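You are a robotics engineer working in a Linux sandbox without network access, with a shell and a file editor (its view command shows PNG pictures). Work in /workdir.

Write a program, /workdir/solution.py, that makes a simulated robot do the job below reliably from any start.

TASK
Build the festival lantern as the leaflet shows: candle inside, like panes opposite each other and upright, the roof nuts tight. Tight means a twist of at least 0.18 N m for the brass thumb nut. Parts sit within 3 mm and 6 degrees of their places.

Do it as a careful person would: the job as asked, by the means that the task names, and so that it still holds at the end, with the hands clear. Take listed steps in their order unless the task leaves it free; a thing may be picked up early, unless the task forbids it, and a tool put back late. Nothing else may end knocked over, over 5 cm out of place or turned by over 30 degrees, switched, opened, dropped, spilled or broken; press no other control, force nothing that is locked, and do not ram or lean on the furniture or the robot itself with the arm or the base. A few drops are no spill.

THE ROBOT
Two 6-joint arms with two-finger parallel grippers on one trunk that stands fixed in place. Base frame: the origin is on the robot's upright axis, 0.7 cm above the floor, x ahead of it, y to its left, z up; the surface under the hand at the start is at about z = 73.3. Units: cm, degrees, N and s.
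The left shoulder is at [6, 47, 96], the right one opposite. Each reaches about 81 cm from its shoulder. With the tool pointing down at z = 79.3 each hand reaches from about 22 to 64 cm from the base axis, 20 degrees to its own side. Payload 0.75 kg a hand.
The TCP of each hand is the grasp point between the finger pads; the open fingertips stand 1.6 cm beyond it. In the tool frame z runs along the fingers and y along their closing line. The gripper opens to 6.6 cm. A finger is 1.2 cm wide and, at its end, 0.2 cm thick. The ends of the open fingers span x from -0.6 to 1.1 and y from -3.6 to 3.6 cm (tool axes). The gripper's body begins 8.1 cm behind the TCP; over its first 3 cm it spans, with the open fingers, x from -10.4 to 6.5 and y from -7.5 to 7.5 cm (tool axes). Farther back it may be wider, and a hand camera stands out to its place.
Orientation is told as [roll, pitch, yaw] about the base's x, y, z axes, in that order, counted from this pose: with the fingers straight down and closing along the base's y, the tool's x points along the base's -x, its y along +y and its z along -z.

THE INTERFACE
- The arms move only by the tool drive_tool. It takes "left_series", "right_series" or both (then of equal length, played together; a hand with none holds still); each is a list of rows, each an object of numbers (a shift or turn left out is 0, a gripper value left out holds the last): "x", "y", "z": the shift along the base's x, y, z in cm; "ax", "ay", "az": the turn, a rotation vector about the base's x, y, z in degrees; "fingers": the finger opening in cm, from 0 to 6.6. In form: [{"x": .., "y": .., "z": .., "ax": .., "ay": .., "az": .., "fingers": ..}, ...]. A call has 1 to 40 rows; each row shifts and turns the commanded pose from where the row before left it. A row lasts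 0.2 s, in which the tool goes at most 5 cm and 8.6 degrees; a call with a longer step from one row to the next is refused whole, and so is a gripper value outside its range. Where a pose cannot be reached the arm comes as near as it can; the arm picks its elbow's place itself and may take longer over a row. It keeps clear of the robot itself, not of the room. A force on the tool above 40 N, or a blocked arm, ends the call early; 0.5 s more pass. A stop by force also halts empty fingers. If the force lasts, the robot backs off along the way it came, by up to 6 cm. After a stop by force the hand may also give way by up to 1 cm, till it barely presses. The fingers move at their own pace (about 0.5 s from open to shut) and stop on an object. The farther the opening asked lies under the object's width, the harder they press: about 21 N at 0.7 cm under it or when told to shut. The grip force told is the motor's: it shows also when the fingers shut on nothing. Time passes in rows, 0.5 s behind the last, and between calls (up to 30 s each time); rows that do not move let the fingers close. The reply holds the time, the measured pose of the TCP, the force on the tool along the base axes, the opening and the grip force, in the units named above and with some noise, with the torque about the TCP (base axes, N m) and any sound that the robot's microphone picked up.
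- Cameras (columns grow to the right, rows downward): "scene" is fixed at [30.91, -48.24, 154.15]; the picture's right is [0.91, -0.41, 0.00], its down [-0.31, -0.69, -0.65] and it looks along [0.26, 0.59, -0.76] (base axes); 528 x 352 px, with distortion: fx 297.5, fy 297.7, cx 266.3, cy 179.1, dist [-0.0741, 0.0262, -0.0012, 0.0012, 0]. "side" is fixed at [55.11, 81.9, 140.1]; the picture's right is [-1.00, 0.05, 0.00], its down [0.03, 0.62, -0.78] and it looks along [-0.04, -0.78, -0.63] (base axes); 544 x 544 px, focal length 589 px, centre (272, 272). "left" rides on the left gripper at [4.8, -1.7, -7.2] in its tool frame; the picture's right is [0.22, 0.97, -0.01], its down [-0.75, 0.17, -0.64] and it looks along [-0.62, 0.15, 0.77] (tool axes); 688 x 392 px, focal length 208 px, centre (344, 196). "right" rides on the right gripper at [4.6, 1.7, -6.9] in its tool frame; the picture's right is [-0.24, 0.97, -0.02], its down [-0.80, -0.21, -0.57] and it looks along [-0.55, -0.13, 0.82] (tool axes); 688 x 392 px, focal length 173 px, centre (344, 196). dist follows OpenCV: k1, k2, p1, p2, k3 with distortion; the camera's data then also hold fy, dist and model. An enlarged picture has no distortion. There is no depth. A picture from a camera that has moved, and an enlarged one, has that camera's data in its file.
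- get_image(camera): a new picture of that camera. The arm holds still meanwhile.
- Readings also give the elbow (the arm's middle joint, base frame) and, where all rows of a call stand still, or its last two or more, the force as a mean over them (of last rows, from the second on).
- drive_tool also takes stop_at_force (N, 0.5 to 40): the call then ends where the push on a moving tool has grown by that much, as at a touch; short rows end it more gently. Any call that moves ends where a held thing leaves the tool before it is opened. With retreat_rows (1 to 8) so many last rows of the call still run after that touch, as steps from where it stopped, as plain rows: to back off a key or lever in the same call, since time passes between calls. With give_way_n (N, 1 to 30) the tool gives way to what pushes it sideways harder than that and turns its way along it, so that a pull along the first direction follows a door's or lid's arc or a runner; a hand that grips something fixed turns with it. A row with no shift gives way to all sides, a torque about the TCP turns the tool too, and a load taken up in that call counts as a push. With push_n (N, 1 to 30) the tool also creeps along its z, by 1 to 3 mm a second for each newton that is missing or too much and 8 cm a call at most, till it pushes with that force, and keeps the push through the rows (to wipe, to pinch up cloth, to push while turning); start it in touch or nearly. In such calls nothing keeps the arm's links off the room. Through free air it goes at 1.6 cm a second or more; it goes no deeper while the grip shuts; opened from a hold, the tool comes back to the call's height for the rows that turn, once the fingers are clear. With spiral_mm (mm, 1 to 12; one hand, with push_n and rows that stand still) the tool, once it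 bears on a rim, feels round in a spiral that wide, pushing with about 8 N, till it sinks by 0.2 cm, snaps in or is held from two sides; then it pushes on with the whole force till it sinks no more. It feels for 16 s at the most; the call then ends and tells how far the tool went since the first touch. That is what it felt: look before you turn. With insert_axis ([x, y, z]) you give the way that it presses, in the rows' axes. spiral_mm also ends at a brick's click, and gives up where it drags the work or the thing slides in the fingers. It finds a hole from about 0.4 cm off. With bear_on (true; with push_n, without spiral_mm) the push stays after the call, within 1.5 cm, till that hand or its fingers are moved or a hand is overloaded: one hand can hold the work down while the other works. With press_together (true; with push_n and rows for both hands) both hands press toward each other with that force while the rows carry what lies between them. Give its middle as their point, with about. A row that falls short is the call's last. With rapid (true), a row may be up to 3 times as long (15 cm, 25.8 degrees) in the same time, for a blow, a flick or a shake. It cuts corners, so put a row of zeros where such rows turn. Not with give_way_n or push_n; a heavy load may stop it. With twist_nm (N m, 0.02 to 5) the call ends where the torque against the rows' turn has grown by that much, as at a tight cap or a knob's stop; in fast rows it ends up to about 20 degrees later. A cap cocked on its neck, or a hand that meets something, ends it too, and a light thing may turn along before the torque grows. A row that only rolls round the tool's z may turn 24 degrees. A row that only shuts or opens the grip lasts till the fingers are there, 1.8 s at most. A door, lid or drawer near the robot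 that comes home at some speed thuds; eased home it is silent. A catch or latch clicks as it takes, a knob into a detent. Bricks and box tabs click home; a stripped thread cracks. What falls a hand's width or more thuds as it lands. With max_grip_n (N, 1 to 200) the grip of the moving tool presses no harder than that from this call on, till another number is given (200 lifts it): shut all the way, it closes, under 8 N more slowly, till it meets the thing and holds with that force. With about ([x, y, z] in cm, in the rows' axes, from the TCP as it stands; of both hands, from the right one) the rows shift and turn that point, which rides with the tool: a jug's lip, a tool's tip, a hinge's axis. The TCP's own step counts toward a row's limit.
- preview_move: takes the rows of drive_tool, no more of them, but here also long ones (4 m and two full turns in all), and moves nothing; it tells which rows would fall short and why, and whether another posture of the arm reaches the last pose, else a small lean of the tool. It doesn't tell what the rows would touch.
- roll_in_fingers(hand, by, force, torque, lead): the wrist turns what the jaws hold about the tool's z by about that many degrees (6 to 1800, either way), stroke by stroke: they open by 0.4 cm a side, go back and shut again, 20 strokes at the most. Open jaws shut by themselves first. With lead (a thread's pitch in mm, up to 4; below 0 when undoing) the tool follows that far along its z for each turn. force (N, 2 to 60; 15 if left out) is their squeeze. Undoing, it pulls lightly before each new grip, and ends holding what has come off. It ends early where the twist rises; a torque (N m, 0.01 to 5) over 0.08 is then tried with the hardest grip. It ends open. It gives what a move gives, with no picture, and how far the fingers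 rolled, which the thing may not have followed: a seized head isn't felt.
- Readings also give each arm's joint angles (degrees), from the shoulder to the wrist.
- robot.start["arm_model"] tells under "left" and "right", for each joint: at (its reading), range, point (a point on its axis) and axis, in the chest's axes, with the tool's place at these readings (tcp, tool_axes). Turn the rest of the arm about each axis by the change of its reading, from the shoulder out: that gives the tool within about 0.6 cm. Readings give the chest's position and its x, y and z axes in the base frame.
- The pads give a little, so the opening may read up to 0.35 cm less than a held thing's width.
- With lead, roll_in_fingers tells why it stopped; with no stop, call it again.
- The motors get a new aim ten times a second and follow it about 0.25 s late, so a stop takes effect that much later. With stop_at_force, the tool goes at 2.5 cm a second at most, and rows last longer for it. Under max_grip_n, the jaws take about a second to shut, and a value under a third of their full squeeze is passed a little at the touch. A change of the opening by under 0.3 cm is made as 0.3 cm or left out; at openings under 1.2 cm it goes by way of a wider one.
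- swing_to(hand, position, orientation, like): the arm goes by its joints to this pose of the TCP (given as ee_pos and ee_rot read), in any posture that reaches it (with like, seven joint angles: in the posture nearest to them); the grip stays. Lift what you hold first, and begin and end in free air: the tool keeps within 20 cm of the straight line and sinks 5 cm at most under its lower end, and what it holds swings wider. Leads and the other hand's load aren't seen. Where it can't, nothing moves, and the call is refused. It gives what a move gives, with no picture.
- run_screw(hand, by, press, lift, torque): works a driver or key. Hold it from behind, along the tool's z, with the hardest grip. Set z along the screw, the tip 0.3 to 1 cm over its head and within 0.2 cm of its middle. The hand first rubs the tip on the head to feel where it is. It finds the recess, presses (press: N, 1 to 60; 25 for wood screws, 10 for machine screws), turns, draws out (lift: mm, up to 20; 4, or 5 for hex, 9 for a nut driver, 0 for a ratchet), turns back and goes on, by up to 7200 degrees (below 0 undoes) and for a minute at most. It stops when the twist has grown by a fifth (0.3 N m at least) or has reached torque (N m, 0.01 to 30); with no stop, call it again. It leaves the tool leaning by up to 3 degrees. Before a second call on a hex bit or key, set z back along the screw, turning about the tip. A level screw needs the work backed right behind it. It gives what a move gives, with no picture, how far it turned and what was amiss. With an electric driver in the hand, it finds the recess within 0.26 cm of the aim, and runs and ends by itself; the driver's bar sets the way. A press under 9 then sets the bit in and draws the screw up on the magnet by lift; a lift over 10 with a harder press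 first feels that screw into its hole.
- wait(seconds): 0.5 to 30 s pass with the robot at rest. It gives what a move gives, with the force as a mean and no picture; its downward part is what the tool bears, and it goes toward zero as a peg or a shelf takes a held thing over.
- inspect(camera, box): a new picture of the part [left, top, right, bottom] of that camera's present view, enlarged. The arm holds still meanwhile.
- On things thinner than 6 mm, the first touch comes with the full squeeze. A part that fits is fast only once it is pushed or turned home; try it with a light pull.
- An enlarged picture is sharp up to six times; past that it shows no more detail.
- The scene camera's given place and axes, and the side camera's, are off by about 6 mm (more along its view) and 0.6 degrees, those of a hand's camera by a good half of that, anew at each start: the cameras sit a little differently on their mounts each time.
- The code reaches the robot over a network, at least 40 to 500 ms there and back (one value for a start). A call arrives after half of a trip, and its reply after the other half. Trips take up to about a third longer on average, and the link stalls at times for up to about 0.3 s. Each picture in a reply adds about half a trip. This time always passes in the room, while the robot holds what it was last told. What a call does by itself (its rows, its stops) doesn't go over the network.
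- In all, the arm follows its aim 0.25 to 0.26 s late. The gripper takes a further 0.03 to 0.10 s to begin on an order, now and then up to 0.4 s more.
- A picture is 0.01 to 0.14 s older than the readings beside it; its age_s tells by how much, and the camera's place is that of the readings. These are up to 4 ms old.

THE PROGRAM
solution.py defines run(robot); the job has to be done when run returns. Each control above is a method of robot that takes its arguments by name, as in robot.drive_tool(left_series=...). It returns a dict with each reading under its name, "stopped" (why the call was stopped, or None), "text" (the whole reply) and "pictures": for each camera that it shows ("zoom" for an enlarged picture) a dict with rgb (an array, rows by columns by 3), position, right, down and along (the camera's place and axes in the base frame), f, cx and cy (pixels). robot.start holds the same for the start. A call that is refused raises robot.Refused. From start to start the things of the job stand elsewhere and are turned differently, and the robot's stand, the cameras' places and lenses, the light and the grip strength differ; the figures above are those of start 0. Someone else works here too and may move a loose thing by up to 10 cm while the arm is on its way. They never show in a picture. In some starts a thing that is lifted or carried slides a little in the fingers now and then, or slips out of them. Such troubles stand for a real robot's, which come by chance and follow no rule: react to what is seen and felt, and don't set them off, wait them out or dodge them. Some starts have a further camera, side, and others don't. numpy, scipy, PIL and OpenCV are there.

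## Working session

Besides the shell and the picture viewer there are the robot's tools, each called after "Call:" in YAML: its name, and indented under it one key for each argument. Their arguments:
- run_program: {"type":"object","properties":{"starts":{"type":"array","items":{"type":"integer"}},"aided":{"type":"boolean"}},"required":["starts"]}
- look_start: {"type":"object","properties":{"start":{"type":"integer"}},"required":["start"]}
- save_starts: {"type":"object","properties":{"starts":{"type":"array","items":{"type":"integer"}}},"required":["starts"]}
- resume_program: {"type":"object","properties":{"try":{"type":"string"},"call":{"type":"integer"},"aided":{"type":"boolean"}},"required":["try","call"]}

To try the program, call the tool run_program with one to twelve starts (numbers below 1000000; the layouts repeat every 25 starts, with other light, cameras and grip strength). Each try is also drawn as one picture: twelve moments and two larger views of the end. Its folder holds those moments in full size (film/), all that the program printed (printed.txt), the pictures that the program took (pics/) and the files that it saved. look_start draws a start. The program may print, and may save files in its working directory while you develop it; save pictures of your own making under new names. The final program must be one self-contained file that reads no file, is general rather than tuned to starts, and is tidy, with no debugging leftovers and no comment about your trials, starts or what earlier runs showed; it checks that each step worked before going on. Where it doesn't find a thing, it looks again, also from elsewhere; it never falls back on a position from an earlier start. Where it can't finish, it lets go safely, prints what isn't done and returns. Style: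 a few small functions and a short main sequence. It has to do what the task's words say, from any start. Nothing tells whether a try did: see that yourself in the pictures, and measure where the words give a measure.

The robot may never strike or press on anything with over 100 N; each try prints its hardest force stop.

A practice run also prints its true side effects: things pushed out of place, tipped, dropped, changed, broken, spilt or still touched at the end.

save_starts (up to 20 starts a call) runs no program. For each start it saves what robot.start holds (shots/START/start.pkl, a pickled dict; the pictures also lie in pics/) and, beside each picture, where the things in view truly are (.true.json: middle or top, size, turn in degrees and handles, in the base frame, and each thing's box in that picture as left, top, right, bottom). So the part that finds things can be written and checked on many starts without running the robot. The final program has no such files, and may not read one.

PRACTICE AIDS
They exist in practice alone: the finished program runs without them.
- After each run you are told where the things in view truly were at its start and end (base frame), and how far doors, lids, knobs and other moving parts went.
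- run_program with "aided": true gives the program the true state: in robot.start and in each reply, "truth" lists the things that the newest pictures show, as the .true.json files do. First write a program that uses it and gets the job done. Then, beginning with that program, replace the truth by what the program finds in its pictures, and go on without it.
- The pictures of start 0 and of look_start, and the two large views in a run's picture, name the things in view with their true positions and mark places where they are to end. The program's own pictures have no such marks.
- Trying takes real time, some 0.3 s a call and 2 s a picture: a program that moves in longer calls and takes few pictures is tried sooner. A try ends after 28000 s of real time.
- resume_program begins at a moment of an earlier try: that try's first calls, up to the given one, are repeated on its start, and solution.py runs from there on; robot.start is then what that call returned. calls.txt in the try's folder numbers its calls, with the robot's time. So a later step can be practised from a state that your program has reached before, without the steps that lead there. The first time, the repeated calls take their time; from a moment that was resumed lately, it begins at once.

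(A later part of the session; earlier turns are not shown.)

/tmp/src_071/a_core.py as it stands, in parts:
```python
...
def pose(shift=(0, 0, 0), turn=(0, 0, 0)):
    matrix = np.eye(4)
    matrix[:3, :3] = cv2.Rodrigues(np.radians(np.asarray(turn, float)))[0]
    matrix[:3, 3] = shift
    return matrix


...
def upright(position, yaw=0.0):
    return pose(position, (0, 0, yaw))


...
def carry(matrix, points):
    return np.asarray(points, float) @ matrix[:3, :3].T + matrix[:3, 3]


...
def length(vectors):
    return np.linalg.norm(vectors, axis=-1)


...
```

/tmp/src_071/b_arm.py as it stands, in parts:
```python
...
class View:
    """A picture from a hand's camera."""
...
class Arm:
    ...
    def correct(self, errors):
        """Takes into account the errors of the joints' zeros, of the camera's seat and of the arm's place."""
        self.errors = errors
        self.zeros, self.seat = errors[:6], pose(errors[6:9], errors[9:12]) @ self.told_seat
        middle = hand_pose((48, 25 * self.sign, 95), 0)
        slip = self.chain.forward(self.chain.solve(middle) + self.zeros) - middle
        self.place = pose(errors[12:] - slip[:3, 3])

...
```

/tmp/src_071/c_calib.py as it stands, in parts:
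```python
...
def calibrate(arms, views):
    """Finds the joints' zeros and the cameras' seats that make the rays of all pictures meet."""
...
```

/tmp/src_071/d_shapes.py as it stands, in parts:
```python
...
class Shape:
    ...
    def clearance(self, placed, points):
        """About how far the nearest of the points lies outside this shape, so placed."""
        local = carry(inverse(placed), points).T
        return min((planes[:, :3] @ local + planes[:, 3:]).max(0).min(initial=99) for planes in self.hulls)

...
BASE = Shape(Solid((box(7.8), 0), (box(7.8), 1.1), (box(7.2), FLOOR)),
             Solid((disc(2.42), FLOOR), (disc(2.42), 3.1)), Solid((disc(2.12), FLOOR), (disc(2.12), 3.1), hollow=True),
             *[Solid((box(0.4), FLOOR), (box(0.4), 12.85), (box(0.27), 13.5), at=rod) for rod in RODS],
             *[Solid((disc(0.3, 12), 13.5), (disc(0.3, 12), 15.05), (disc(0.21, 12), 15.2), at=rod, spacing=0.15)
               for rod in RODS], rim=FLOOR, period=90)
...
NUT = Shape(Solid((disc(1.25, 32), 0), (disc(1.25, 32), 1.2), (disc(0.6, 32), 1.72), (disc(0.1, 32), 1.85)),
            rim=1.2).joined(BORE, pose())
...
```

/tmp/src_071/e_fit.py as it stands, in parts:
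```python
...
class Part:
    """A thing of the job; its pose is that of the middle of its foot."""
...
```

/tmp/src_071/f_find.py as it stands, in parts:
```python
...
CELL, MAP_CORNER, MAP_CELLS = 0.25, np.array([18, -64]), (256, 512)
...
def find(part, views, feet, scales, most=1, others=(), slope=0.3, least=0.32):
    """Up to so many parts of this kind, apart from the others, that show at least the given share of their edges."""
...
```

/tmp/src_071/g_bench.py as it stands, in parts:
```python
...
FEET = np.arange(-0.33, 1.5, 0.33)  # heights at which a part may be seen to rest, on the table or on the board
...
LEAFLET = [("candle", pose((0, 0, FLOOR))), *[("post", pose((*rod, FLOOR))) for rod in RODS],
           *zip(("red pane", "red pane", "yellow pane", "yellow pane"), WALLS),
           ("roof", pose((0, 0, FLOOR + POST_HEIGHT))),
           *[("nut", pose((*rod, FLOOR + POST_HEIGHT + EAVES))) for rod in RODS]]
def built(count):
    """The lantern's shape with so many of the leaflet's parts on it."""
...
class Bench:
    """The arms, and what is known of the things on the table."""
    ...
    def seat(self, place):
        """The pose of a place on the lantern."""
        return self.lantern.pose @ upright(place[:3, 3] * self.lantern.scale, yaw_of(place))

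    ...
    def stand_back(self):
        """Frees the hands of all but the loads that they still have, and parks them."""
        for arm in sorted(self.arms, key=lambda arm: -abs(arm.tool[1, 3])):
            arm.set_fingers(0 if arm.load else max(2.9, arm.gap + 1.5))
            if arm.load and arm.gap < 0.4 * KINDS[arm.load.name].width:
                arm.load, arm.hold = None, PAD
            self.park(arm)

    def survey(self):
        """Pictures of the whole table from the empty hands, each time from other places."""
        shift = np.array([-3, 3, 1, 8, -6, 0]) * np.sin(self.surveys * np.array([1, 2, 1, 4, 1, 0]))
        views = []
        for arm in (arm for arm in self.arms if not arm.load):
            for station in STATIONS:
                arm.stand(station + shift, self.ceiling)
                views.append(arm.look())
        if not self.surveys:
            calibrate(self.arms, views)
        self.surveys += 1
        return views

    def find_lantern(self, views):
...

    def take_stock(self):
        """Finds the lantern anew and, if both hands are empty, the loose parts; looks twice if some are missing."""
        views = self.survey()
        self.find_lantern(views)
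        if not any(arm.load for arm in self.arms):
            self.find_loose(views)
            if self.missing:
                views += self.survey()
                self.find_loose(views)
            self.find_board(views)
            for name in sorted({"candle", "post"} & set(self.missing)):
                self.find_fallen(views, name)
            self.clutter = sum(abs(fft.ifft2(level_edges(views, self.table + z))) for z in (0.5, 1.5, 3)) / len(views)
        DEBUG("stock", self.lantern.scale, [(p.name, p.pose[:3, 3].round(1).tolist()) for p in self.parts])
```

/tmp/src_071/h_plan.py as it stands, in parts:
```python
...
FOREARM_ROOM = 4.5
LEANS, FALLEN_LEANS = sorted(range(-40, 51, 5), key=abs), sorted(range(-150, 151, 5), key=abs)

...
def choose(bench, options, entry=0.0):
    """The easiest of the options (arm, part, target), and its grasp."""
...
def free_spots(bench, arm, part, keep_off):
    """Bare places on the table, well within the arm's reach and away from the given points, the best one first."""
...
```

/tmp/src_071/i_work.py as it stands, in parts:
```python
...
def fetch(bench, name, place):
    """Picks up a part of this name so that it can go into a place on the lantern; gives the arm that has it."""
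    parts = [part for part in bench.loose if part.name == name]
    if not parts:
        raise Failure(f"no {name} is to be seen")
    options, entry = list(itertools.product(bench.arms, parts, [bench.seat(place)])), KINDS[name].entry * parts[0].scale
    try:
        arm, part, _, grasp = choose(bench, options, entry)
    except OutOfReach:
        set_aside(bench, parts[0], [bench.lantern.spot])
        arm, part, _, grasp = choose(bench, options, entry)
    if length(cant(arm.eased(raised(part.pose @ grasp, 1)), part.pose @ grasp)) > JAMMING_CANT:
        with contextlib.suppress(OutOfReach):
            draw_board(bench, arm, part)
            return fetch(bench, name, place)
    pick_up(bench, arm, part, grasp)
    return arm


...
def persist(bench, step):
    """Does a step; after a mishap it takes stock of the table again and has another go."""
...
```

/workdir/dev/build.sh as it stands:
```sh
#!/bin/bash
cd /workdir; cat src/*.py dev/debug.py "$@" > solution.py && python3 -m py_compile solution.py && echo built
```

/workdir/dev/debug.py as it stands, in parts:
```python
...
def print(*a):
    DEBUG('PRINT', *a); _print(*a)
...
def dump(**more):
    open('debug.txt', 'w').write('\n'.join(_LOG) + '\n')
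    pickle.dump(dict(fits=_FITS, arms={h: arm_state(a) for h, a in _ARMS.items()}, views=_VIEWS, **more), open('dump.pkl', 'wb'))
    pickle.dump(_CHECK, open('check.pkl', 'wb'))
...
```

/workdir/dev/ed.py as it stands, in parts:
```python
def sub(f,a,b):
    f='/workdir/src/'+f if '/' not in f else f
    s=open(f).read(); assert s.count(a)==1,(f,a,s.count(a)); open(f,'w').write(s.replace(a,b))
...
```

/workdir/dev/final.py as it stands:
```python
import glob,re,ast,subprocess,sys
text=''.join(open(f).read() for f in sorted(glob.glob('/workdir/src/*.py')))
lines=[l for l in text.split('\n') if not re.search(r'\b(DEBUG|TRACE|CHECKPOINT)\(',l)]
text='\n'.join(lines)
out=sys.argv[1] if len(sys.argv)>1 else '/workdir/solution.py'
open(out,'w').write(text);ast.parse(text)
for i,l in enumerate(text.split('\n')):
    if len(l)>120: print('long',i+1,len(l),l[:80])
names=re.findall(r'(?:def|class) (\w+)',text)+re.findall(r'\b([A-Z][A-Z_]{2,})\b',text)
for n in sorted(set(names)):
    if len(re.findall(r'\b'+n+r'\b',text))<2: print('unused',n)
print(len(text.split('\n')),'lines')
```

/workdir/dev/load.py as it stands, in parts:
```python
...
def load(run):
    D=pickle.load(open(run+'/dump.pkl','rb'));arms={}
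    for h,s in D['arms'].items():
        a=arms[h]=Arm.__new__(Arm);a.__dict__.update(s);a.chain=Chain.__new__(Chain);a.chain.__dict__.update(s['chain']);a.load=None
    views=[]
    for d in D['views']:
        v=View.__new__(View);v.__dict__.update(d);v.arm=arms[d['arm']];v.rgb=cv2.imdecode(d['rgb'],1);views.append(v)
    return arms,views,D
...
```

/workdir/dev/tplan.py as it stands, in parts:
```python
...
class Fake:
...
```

View /tmp/m1.png

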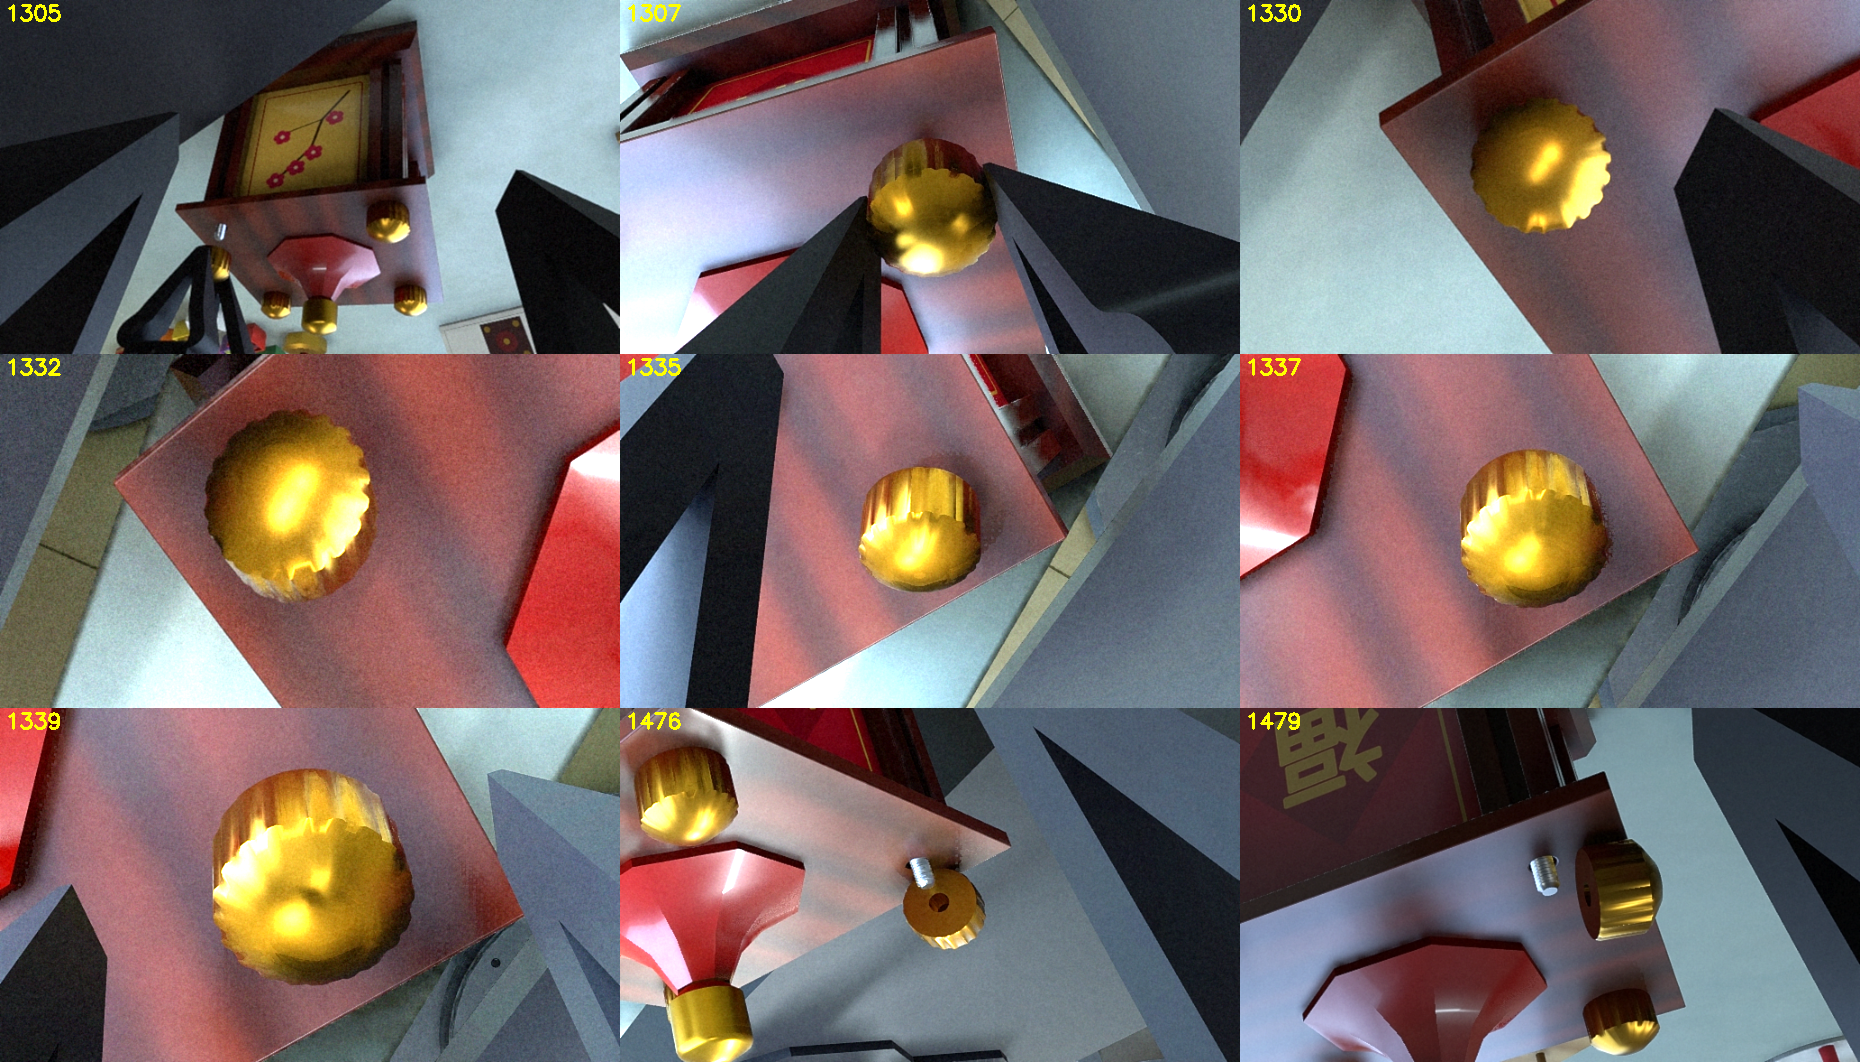

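Call:
save_starts:
  starts: [126]

```text
shots/126: start.pkl, pics/000_scene.true.json, pics/000_right.true.json, pics/000_left.true.json, pics/000_side.true.json
```

```bash
cd /workdir && cat > dev/frompics.py <<'E'
__name__='x'
exec(open('/workdir/dev/tplan.py').read())
import json
def picviews(b,run,lo,hi,zoom=False):
    out=[]
    for f in sorted(glob.glob(f'/workdir/runs/{run}/pics/*.json'),key=lambda f:int(os.path.basename(f).split('_')[0])):
        n,c=os.path.basename(f)[:-5].split('_')
        if lo<=int(n)<=hi and c in(('zoom',) if zoom else ('left','right')):
            p=json.load(open(f));p['rgb']=cv2.imread(f[:-4]+'png')[...,::-1]
            arm=b.arms[c=='right'] if not zoom else b.arms[zoom=='right'];arm.gap=6.6
            v=View(arm,p);v.n=int(n);out.append(v)
    return out
def picbench(run,s):
    b=Bench(Fake(pickle.load(open(f'/workdir/shots/{s}/start.pkl','rb'))));c=f'/tmp/cal_{run}.pkl'
    if not os.path.exists(c):
        V=picviews(b,run,1,87);calibrate(b.arms,V);b.find_lantern(V);pickle.dump(([a.errors for a in b.arms],b.lantern.scale,b.table),open(c,'wb'))
    E,k,b.table=pickle.load(open(c,'rb'))
    for a,e in zip(b.arms,E): a.correct(e)
    b.lantern=Part('base',BASE,pose(),k);return b
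E
cat > /tmp/roof.py <<'E'
exec(open('/workdir/dev/frompics.py').read())
L=[]
def DEBUG(*a): L.append(a)
run,s,ranges=eval(sys.argv[1])
b=picbench(run,s);b.done=13;b.lantern.shape=built(13)
for lo,hi in ranges:
    V=picviews(b,run,lo,hi);b.find_lantern(V);print(len(V),b.lantern.pose[:3,3],b.lantern.scale)
    lev=b.seat(LEAFLET[-1][1])[2,3]
    b.lantern.excludes=lambda o,l=b.lantern: l.shape.clearance(l.placed,[carry(o.pose,(0,0,1))])<0.4 or length(o.spot-l.spot)>12
    L.clear();t=time.time();f=find(Part('nut',NUT,pose()),V,lev+FEET[:3],[b.lantern.scale],1,[b.lantern],least=0.9)
    print(lev,[(a[2].round(1).tolist(),round(a[3],2)) for a in sorted(L,key=lambda a:-a[3])[:4]],len(L),time.time()-t)
    del b.lantern.excludes
E
export OMP_NUM_THREADS=1; timeout 500 python3 /tmp/roof.py "'071_start126',126,[(1340,1474),(1480,1608),(1614,1742)]" > /tmp/a.txt 2>&1 & timeout 500 python3 /tmp/roof.py "'064_start117',117,[(2885,3010)]" > /tmp/b.txt 2>&1; wait; cat /tmp/a.txt /tmp/b.txt
```

```text
60 [29.78  4.85 72.9 ] 1.050118128615608
87.94021237721722 [([21.0, 3.2, 88.4], np.float64(0.33)), ([28.2, 8.2, 87.9], np.float64(0.19)), ([31.1, 7.5, 88.2], np.float64(0.18)), ([32.3, -5.1, 88.3], np.float64(0.14))] 10 1.1454863548278809
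60 [29.76  4.89 73.  ] 1.0501177602758356
88.03944266043575 [([20.9, 3.3, 88.5], np.float64(0.3)), ([37.3, 10.9, 88.3], np.float64(0.12))] 2 0.6783170700073242
60 [29.76  4.96 73.06] 1.0501136311931518
88.08671553464842 [([20.9, 3.3, 88.4], np.float64(0.34)), ([27.5, -5.4, 87.7], np.float64(0.18)), ([23.6, -3.5, 87.7], np.float64(0.13)), ([32.3, 15.9, 87.8], np.float64(0.13))] 10 1.1529037952423096
60 [28.8   6.09 72.86] 1.0612254259212899
88.0566933119716 [([22.8, -3.1, 88.3], np.float64(0.38)), ([30.5, 8.3, 88.3], np.float64(0.22)), ([26.3, 8.0, 88.3], np.float64(0.2)), ([30.0, 1.3, 88.0], np.float64(0.14))] 12 1.28293776512146
```

```bash
cd /workdir && python3 - <<'E'
exec(open('/workdir/dev/ed.py').read())
sub('g_bench.py','''    def take_stock(self):''','''    def find_on_roof(self):
        """Looks for nuts that have fallen onto the roof's eaves, beside the studs, and gives them."""
        self.stand_back()
        views, lantern = self.survey() + self.survey(), self.lantern
        studs = np.array([self.seat(place)[:3, 3] for name, place in LEAFLET if name == "nut"])
        nuts = find(Part("nut", NUT, pose()), views, studs[0, 2] + FEET[:3], [lantern.scale], 8, least=0.24)
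        nuts = [nut for nut in nuts
                if 5 < length(nut.spot - lantern.spot) < 12 and length(nut.spot - studs[:, :2]).min() > 0.8]
        self.loose += nuts
        return nuts

    def take_stock(self):''')
sub('i_work.py','''    parts = [part for part in bench.loose if part.name == name]
    if not parts:''','''    parts = [part for part in bench.loose if part.name == name]
    if name == "nut" and name in bench.missing:
        parts = bench.find_on_roof() or parts
    if not parts:''')
E
cat > /tmp/roof.py <<'E'
exec(open('/workdir/dev/frompics.py').read())
L=[]
def DEBUG(*a): L.append(a)
run,s,ranges=eval(sys.argv[1])
b=picbench(run,s);b.done=13;b.lantern.shape=built(13);b.stand_back=lambda:0
for lo,hi in ranges:
    V=picviews(b,run,lo,hi);b.find_lantern(V);it=iter([V[:30],V[30:]]);b.survey=lambda:next(it)
    L.clear();f=b.find_on_roof()
    print([p.pose[:3,3] for p in f],[(*a[2][:2].round(1).tolist(),float(round(a[3],2))) for a in sorted(L,key=lambda a:-a[3])[:7]])
E
export OMP_NUM_THREADS=1; timeout 500 python3 /tmp/roof.py "'071_start126',126,[(1340,1474),(1480,1608),(1614,1742),(1748,1875),(1881,2008),(2014,2141),(2148,2275)]" > /tmp/a.txt 2>&1 & timeout 500 python3 /tmp/roof.py "'064_start117',117,[(2885,3010)]" > /tmp/b.txt 2>&1; wait; cat /tmp/a.txt /tmp/b.txt
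```

```text
[array([20.95,  3.23, 88.37])] [(32.8, -2.7, 0.59), (27.0, 12.4, 0.46), (37.4, 7.7, 0.45), (21.0, 3.2, 0.33), (59.2, -53.9, 0.26), (60.0, -56.0, 0.24), (61.6, -53.2, 0.23)]
[array([20.88,  3.37, 88.43])] [(37.4, 7.8, 0.51), (32.8, -2.6, 0.48), (26.9, 12.6, 0.42), (20.9, 3.4, 0.28), (55.4, -52.0, 0.22), (62.6, -55.4, 0.22), (61.2, -53.3, 0.22)]
[array([20.9 ,  3.29, 88.43])] [(32.8, -2.7, 0.55), (27.0, 12.5, 0.42), (37.4, 7.8, 0.42), (20.9, 3.3, 0.34), (60.8, -54.6, 0.21), (29.0, 1.5, 0.2), (53.6, -50.6, 0.2)]
[array([20.92,  3.18, 88.38])] [(32.8, -2.7, 0.56), (37.4, 7.7, 0.5), (27.0, 12.4, 0.48), (20.9, 3.2, 0.33), (60.6, -52.6, 0.25), (53.9, -49.1, 0.22), (53.8, -56.3, 0.21)]
[array([20.97,  3.28, 88.5 ])] [(32.7, -2.8, 0.53), (37.5, 7.8, 0.52), (26.9, 12.6, 0.46), (21.0, 3.3, 0.31), (53.9, -38.9, 0.24), (56.4, -40.6, 0.24), (59.3, -56.1, 0.22)]
[array([20.92,  3.26, 88.42])] [(32.7, -2.7, 0.56), (37.5, 7.8, 0.54), (27.0, 12.5, 0.38), (20.9, 3.3, 0.34), (55.5, -54.4, 0.24), (54.6, -50.1, 0.22), (70.9, -57.8, 0.21)]
[array([21.  ,  3.43, 88.17])] [(32.8, -2.8, 0.53), (27.0, 12.4, 0.5), (37.5, 7.7, 0.47), (21.0, 3.4, 0.31), (53.1, -49.9, 0.24), (61.0, -53.5, 0.24), (60.0, -48.3, 0.2)]
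[array([22.82, -3.14, 88.24])] [(21.9, 10.7, 0.66), (33.3, 13.1, 0.64), (35.7, 1.6, 0.62), (22.8, -3.1, 0.37), (49.3, -59.4, 0.25), (54.7, -61.3, 0.22), (56.0, -55.8, 0.22)]
```

```bash
cd /workdir && cat > /tmp/roof2.py <<'E'
exec(open('/workdir/dev/frompics.py').read())
DEBUG=lambda *a:0
b=picbench('071_start126',126);b.done=13;b.lantern.shape=built(13);b.clutter=np.zeros(MAP_CELLS)
b.lantern.pose=upright((29.8,5.1,73),-114)
def DEBUG(*a): print('   ',a[2],'cost %.0f lean %.0f'%(a[5],a[7]),a[8].round())
rng=np.random.default_rng(int(sys.argv[1]))
studs=np.array([b.seat(p)[:3,3] for n,p in LEAFLET[-4:]])
for k in range(8):
    st=studs[k%4];yaw=rng.uniform(0,360)
    if k==0: st,yaw=studs[length(studs[:,:2]-(22.1,2.2)).argmin()],140
    nut=Part('nut',NUT,upright(st,yaw)@pose((1.0,0,1.31),(0,90,0)),1.05);b.loose=[nut]
    options=[(arm,nut,s@pose((0,0,.85),(0,42,0))) for arm in b.arms for s in free_spots(b,arm,nut,[b.lantern.spot])]
    print(st[:2],int(yaw),end='')
    try: choose(b,options,b.ceiling-b.table)
    except OutOfReach as e: print('  NO')
E
export OMP_NUM_THREADS=1; timeout 200 python3 /tmp/roof2.py 1 > /tmp/a.txt 2>&1 & timeout 200 python3 /tmp/roof2.py 2 > /tmp/b.txt 2>&1; wait; cat /tmp/a.txt /tmp/b.txt
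python3 - <<'E'
import pickle,zlib,base64
s=pickle.load(open('shots/126/start.pkl','rb'))
s['pictures']={k:dict(v,rgb=v['rgb']*0) for k,v in s['pictures'].items() if k in('left','right')}
open('/tmp/x126.py','w').write('''
import zlib,base64
_S,(_E,_K,_T)=pickle.loads(zlib.decompress(base64.b64decode(%r)))
class _R:
    def __init__(s,r): s.r=r;s.start={**_S,**r.start,'pictures':_S['pictures'],'arm_model':_S['arm_model']}
    def __getattr__(s,k): return getattr(s.r,k)
def _run(robot):
    b=Bench(_R(robot));b.surveys=2;b.table=_T;b.done,b.inserted=13,14
    for a,e in zip(b.arms,_E): a.correct(e)
    b.lantern=Part('base',built(13),pose(),_K)
    for y in (-114,-24,66,156):
        b.lantern.pose=upright((29.8,4.9,_T),y)
        if length(b.seat(LEAFLET[-1][1])[:2,3]-(22.1,2.2))<2: break
    persist(b,mount_next);b.stand_back()
'''%base64.b64encode(zlib.compress(pickle.dumps((s,pickle.load(open('/tmp/cal_071_start126.pkl','rb')))))))
E
dev/build.sh /tmp/x126.py
```

```text
[22.17  2.17] 140    left cost 73 lean 45 [-85.  11. 122.  70.  31.  75.]
[32.73 -2.53] 342    right cost 62 lean 40 [ 42.  63.  31.  43. 112.  68.]
[37.43  8.03] 51    left cost 32 lean 10 [-25.  48.  81. -73.  93. -54.]
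[26.87 12.73] 341    left cost 74 lean 40 [-47.  48.  59. -23. 117. -34.]
[22.17  2.17] 112    left cost 62 lean 55 [-72.   7. 120.   7.  18. -13.]
[32.73 -2.53] 152    left cost 93 lean 85 [-64.  39.  60.   4.  76. -41.]
[37.43  8.03] 297    right cost 39 lean 20 [41. 55. 59. 74. 72. 72.]
[26.87 12.73] 147    left cost 74 lean 50 [-74.  -2. 136.  63.  28.  84.]
[22.17  2.17] 140    left cost 73 lean 45 [-85.  11. 122.  70.  31.  75.]
[32.73 -2.53] 107    left cost 62 lean 55 [ -58.   21.  100.  -18.   26. -155.]
[37.43  8.03] 293    right cost 45 lean 25 [42. 50. 66. 72. 65. 74.]
[26.87 12.73] 33    left cost 36 lean 20 [-30.  36.  96. -56.  94. -46.]
[22.17  2.17] 216    left cost 29 lean 10 [-93.  65.  45.  66. 120.  56.]
[32.73 -2.53] 262    right cost 71 lean 45 [ 49.  16. 114.  65.  27.  91.]
[37.43  8.03] 67    left cost 45 lean 25 [-26.  33.  99. -71.  70. -57.]
[26.87 12.73] 19    left cost 41 lean 25 [-34.  40.  84. -47. 101. -47.]
built
```

```bash
cd /workdir && grep -h "^plan \(post\|candle\)" runs/0[45]*/debug.txt | sed 's/.*lean //' | awk '{print int($1+.5)}' | sort -n | uniq -c | tr '\n' ';'; python3 - <<'E'
exec(open('/workdir/dev/ed.py').read())
sub('h_plan.py','''LEANS, FALLEN_LEANS = sorted(range(-40, 51, 5), key=abs), sorted(range(-150, 151, 5), key=abs)''','''LEANS = sorted(range(-40, 51, 5), key=abs)  # of the hand against the part's own axis
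FALLEN_LEANS = [side * lean for lean in range(40, 151, 5) for side in (-1, 1)]''')
E
dev/build.sh /tmp/x126.py
```

```text
    290 0;     36 5;     20 10;     14 15;      1 20;      8 25;      5 30;      5 35;      2 40;      1 50;      2 55;      1 75;      2 80;built
```

Call:
resume_program:
  try: "071_start126"
  call: 1275

```text
start 126: the program ran to its end; ended at 3800 s after 610 calls; force stops 0; side effects: none; picture: runs/073_start126/film.png
truly, at the start (base frame, cm): lantern base middle [56.3, 13.0, 81.0], turned -71.0 degrees; grooved post middle [48.2, 44.2, 80.1], turned -89.0 degrees; grooved post middle [53.0, 47.2, 80.1], turned -74.0 degrees; grooved post middle [59.2, 43.3, 80.1], turned -178.0 degrees; grooved post middle [64.9, 44.3, 80.1], turned 173.0 degrees; red lantern pane middle [48.0, 31.3, 80.0], turned -83.0 degrees; yellow lantern pane middle [60.5, 32.8, 80.0], turned -83.0 degrees; red lantern pane middle [54.2, 32.0, 80.0], turned -83.0 degrees; yellow lantern pane middle [66.7, 33.5, 80.0], turned -83.0 degrees; battery candle middle [52.4, -22.2, 76.8], turned 133.0 degrees; lantern roof middle [67.7, -13.3, 76.2], turned -82.0 degrees; brass thumb nut middle [46.1, -6.7, 74.0], turned 106.0 degrees; brass thumb nut middle [49.2, -11.2, 74.0], turned 110.0 degrees; brass thumb nut middle [44.4, -17.2, 74.0], turned 128.0 degrees; brass thumb nut middle [44.1, -24.1, 74.0], turned 62.0 degrees; pine parts board middle [57.0, 37.1, 74.6], turned -83.0 degrees
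truly, at the end (base frame, cm): lantern base middle [29.7, 5.1, 81.0], turned -115.0 degrees; grooved post middle [26.9, 12.7, 81.4], turned -115.0 degrees; grooved post middle [22.0, 2.3, 81.4], turned 155.0 degrees; grooved post middle [37.4, 7.9, 81.4], turned 158.0 degrees; grooved post middle [32.5, -2.6, 81.4], turned 65.0 degrees; red lantern pane middle [27.2, -0.2, 81.3], turned -25.0 degrees; yellow lantern pane middle [24.4, 7.5, 81.3], turned -115.0 degrees; red lantern pane middle [32.0, 10.3, 81.3], turned -25.0 degrees; yellow lantern pane middle [35.0, 2.5, 81.3], turned 65.0 degrees; battery candle middle [29.8, 5.0, 79.2], turned 168.0 degrees; lantern roof middle [29.7, 5.2, 90.5], turned -25.0 degrees; brass thumb nut middle [32.5, -2.6, 89.0], turned -79.0 degrees; brass thumb nut middle [37.4, 7.9, 89.0], turned -96.0 degrees; brass thumb nut middle [26.9, 12.8, 89.0], turned 131.0 degrees; brass thumb nut middle [22.0, 2.3, 89.0], turned -137.0 degrees; white melon seed dish middle [52.7, -43.5, 74.9], turned -23.0 degrees
Mishap: a nut had tipped and had to be turned.
```

```bash
cd /workdir && python3 dev/final.py && cp solution.py /tmp/final_074.py && rm -rf /tmp/src_074 && cp -r src /tmp/src_074; grep -n "DEBUG\|TRACE\|CHECKPOINT\|open(\|pickle" solution.py; diff /tmp/final_063.py solution.py | grep '^>' ; python3 -c "import solution"
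```

```text
unused INTER_CUBIC
unused run
1469 lines
> def tilt_of(matrix):
>     return np.degrees(np.arccos(np.clip(matrix[2, 2], -1, 1)))
> 
> 
> BORE = Shape(Solid((disc(0.34), -1), (disc(0.34), 0), hollow=True)).moved(pose(turn=(180, 0, 0)))
> NUT = Shape(Solid((disc(1.25, 32), 0), (disc(1.25, 32), 1.2), (disc(0.6, 32), 1.72), (disc(0.1, 32), 1.85)),
>             rim=1.2).joined(BORE, pose())
>     rest: np.ndarray = None  # where it can be put down while it is in a hand
>     def find_on_roof(self):
>         """Looks for nuts that have fallen onto the roof's eaves, beside the studs, and gives them."""
>         self.stand_back()
>         views, lantern = self.survey() + self.survey(), self.lantern
>         studs = np.array([self.seat(place)[:3, 3] for name, place in LEAFLET if name == "nut"])
>         nuts = find(Part("nut", NUT, pose()), views, studs[0, 2] + FEET[:3], [lantern.scale], 8, least=0.24)
>         nuts = [nut for nut in nuts
>                 if 5 < length(nut.spot - lantern.spot) < 12 and length(nut.spot - studs[:, :2]).min() > 0.8]
>         self.loose += nuts
>         return nuts
> 
> LEANS = sorted(range(-40, 51, 5), key=abs)  # of the hand against the part's own axis
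> FALLEN_LEANS = [side * lean for lean in range(40, 151, 5) for side in (-1, 1)]
>     """The pose of a nut that lies on another face or sits cocked on its stud; None if it is as it was thought to be."""
>                for turn in [(0, 0), *disc(25, 12), *disc(90, 12), *disc(150, 6), (180, 0)]]
>     flipped = fits[-1][0]
>     if fit(replace(flipped, shape=BORE), views, RESTING, [flipped], 60)[1] > 0.62:
>         return flipped.pose
>         raise Failure("a nut had tipped and had to be turned")
> def pick_up(bench, arm, part, grasp, rest=None):
>     part.rest, part.pivot = part.pose if rest is None else rest, pose((inverse(arm.hold) @ PAD)[:3, 3])
> def set_down(bench, arm):
>     """Stands the load on the table, at its resting place."""
>     part, goal = arm.load, arm.load.rest @ inverse(arm.hold)
>     part.pose = part.rest
>     So near the table the hand can turn a fallen nut only far enough to settle on its next face: dome, side, foot.
>     stance = pose()
>     if part.fallen and part.shape is NUT:
>         stance = pose((0, 0, 1.5), (0, 100, 0)) if tilt_of(part.pose) > 125 else pose((0, 0, 0.85), (0, 42, 0))
>     pick_up(bench, arm, part, grasp, target)
>     set_down(bench, arm)
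>     if name == "nut" and name in bench.missing:
>         parts = bench.find_on_roof() or parts
> def unload(bench, keep=()):
>     """Parks the hands and puts down what they hold, apart from parts of the given shapes."""
>     bench.stand_back()
>     for arm in bench.arms:
>         if arm.load and arm.load.shape not in keep:
>             set_down(bench, arm)
>             bench.park(arm)
> 
> 
>     for go in range(8):
>                 unload(bench, keep=(CANDLE, POST, PANE, ROOF))
>         unload(bench)
```

```bash
cd /workdir && python3 - <<'E'
exec(open('/workdir/dev/ed.py').read())
sub('g_bench.py','''        self.stand_back()
        views, lantern =''','''        views, lantern =''')
sub('g_bench.py','''        views = []
''','''        views = []
        self.stand_back()
''')
E
python3 dev/final.py && cp solution.py /tmp/final_074.py && rm -rf /tmp/src_074 && cp -r src /tmp/src_074; python3 -c "import solution"; grep -n "stand_back" solution.py
```

```text
unused INTER_CUBIC
unused run
1469 lines
808:    def stand_back(self):
820:        self.stand_back()
1350:    bench.stand_back()
1428:    bench.stand_back()
1433:    bench.stand_back()
```

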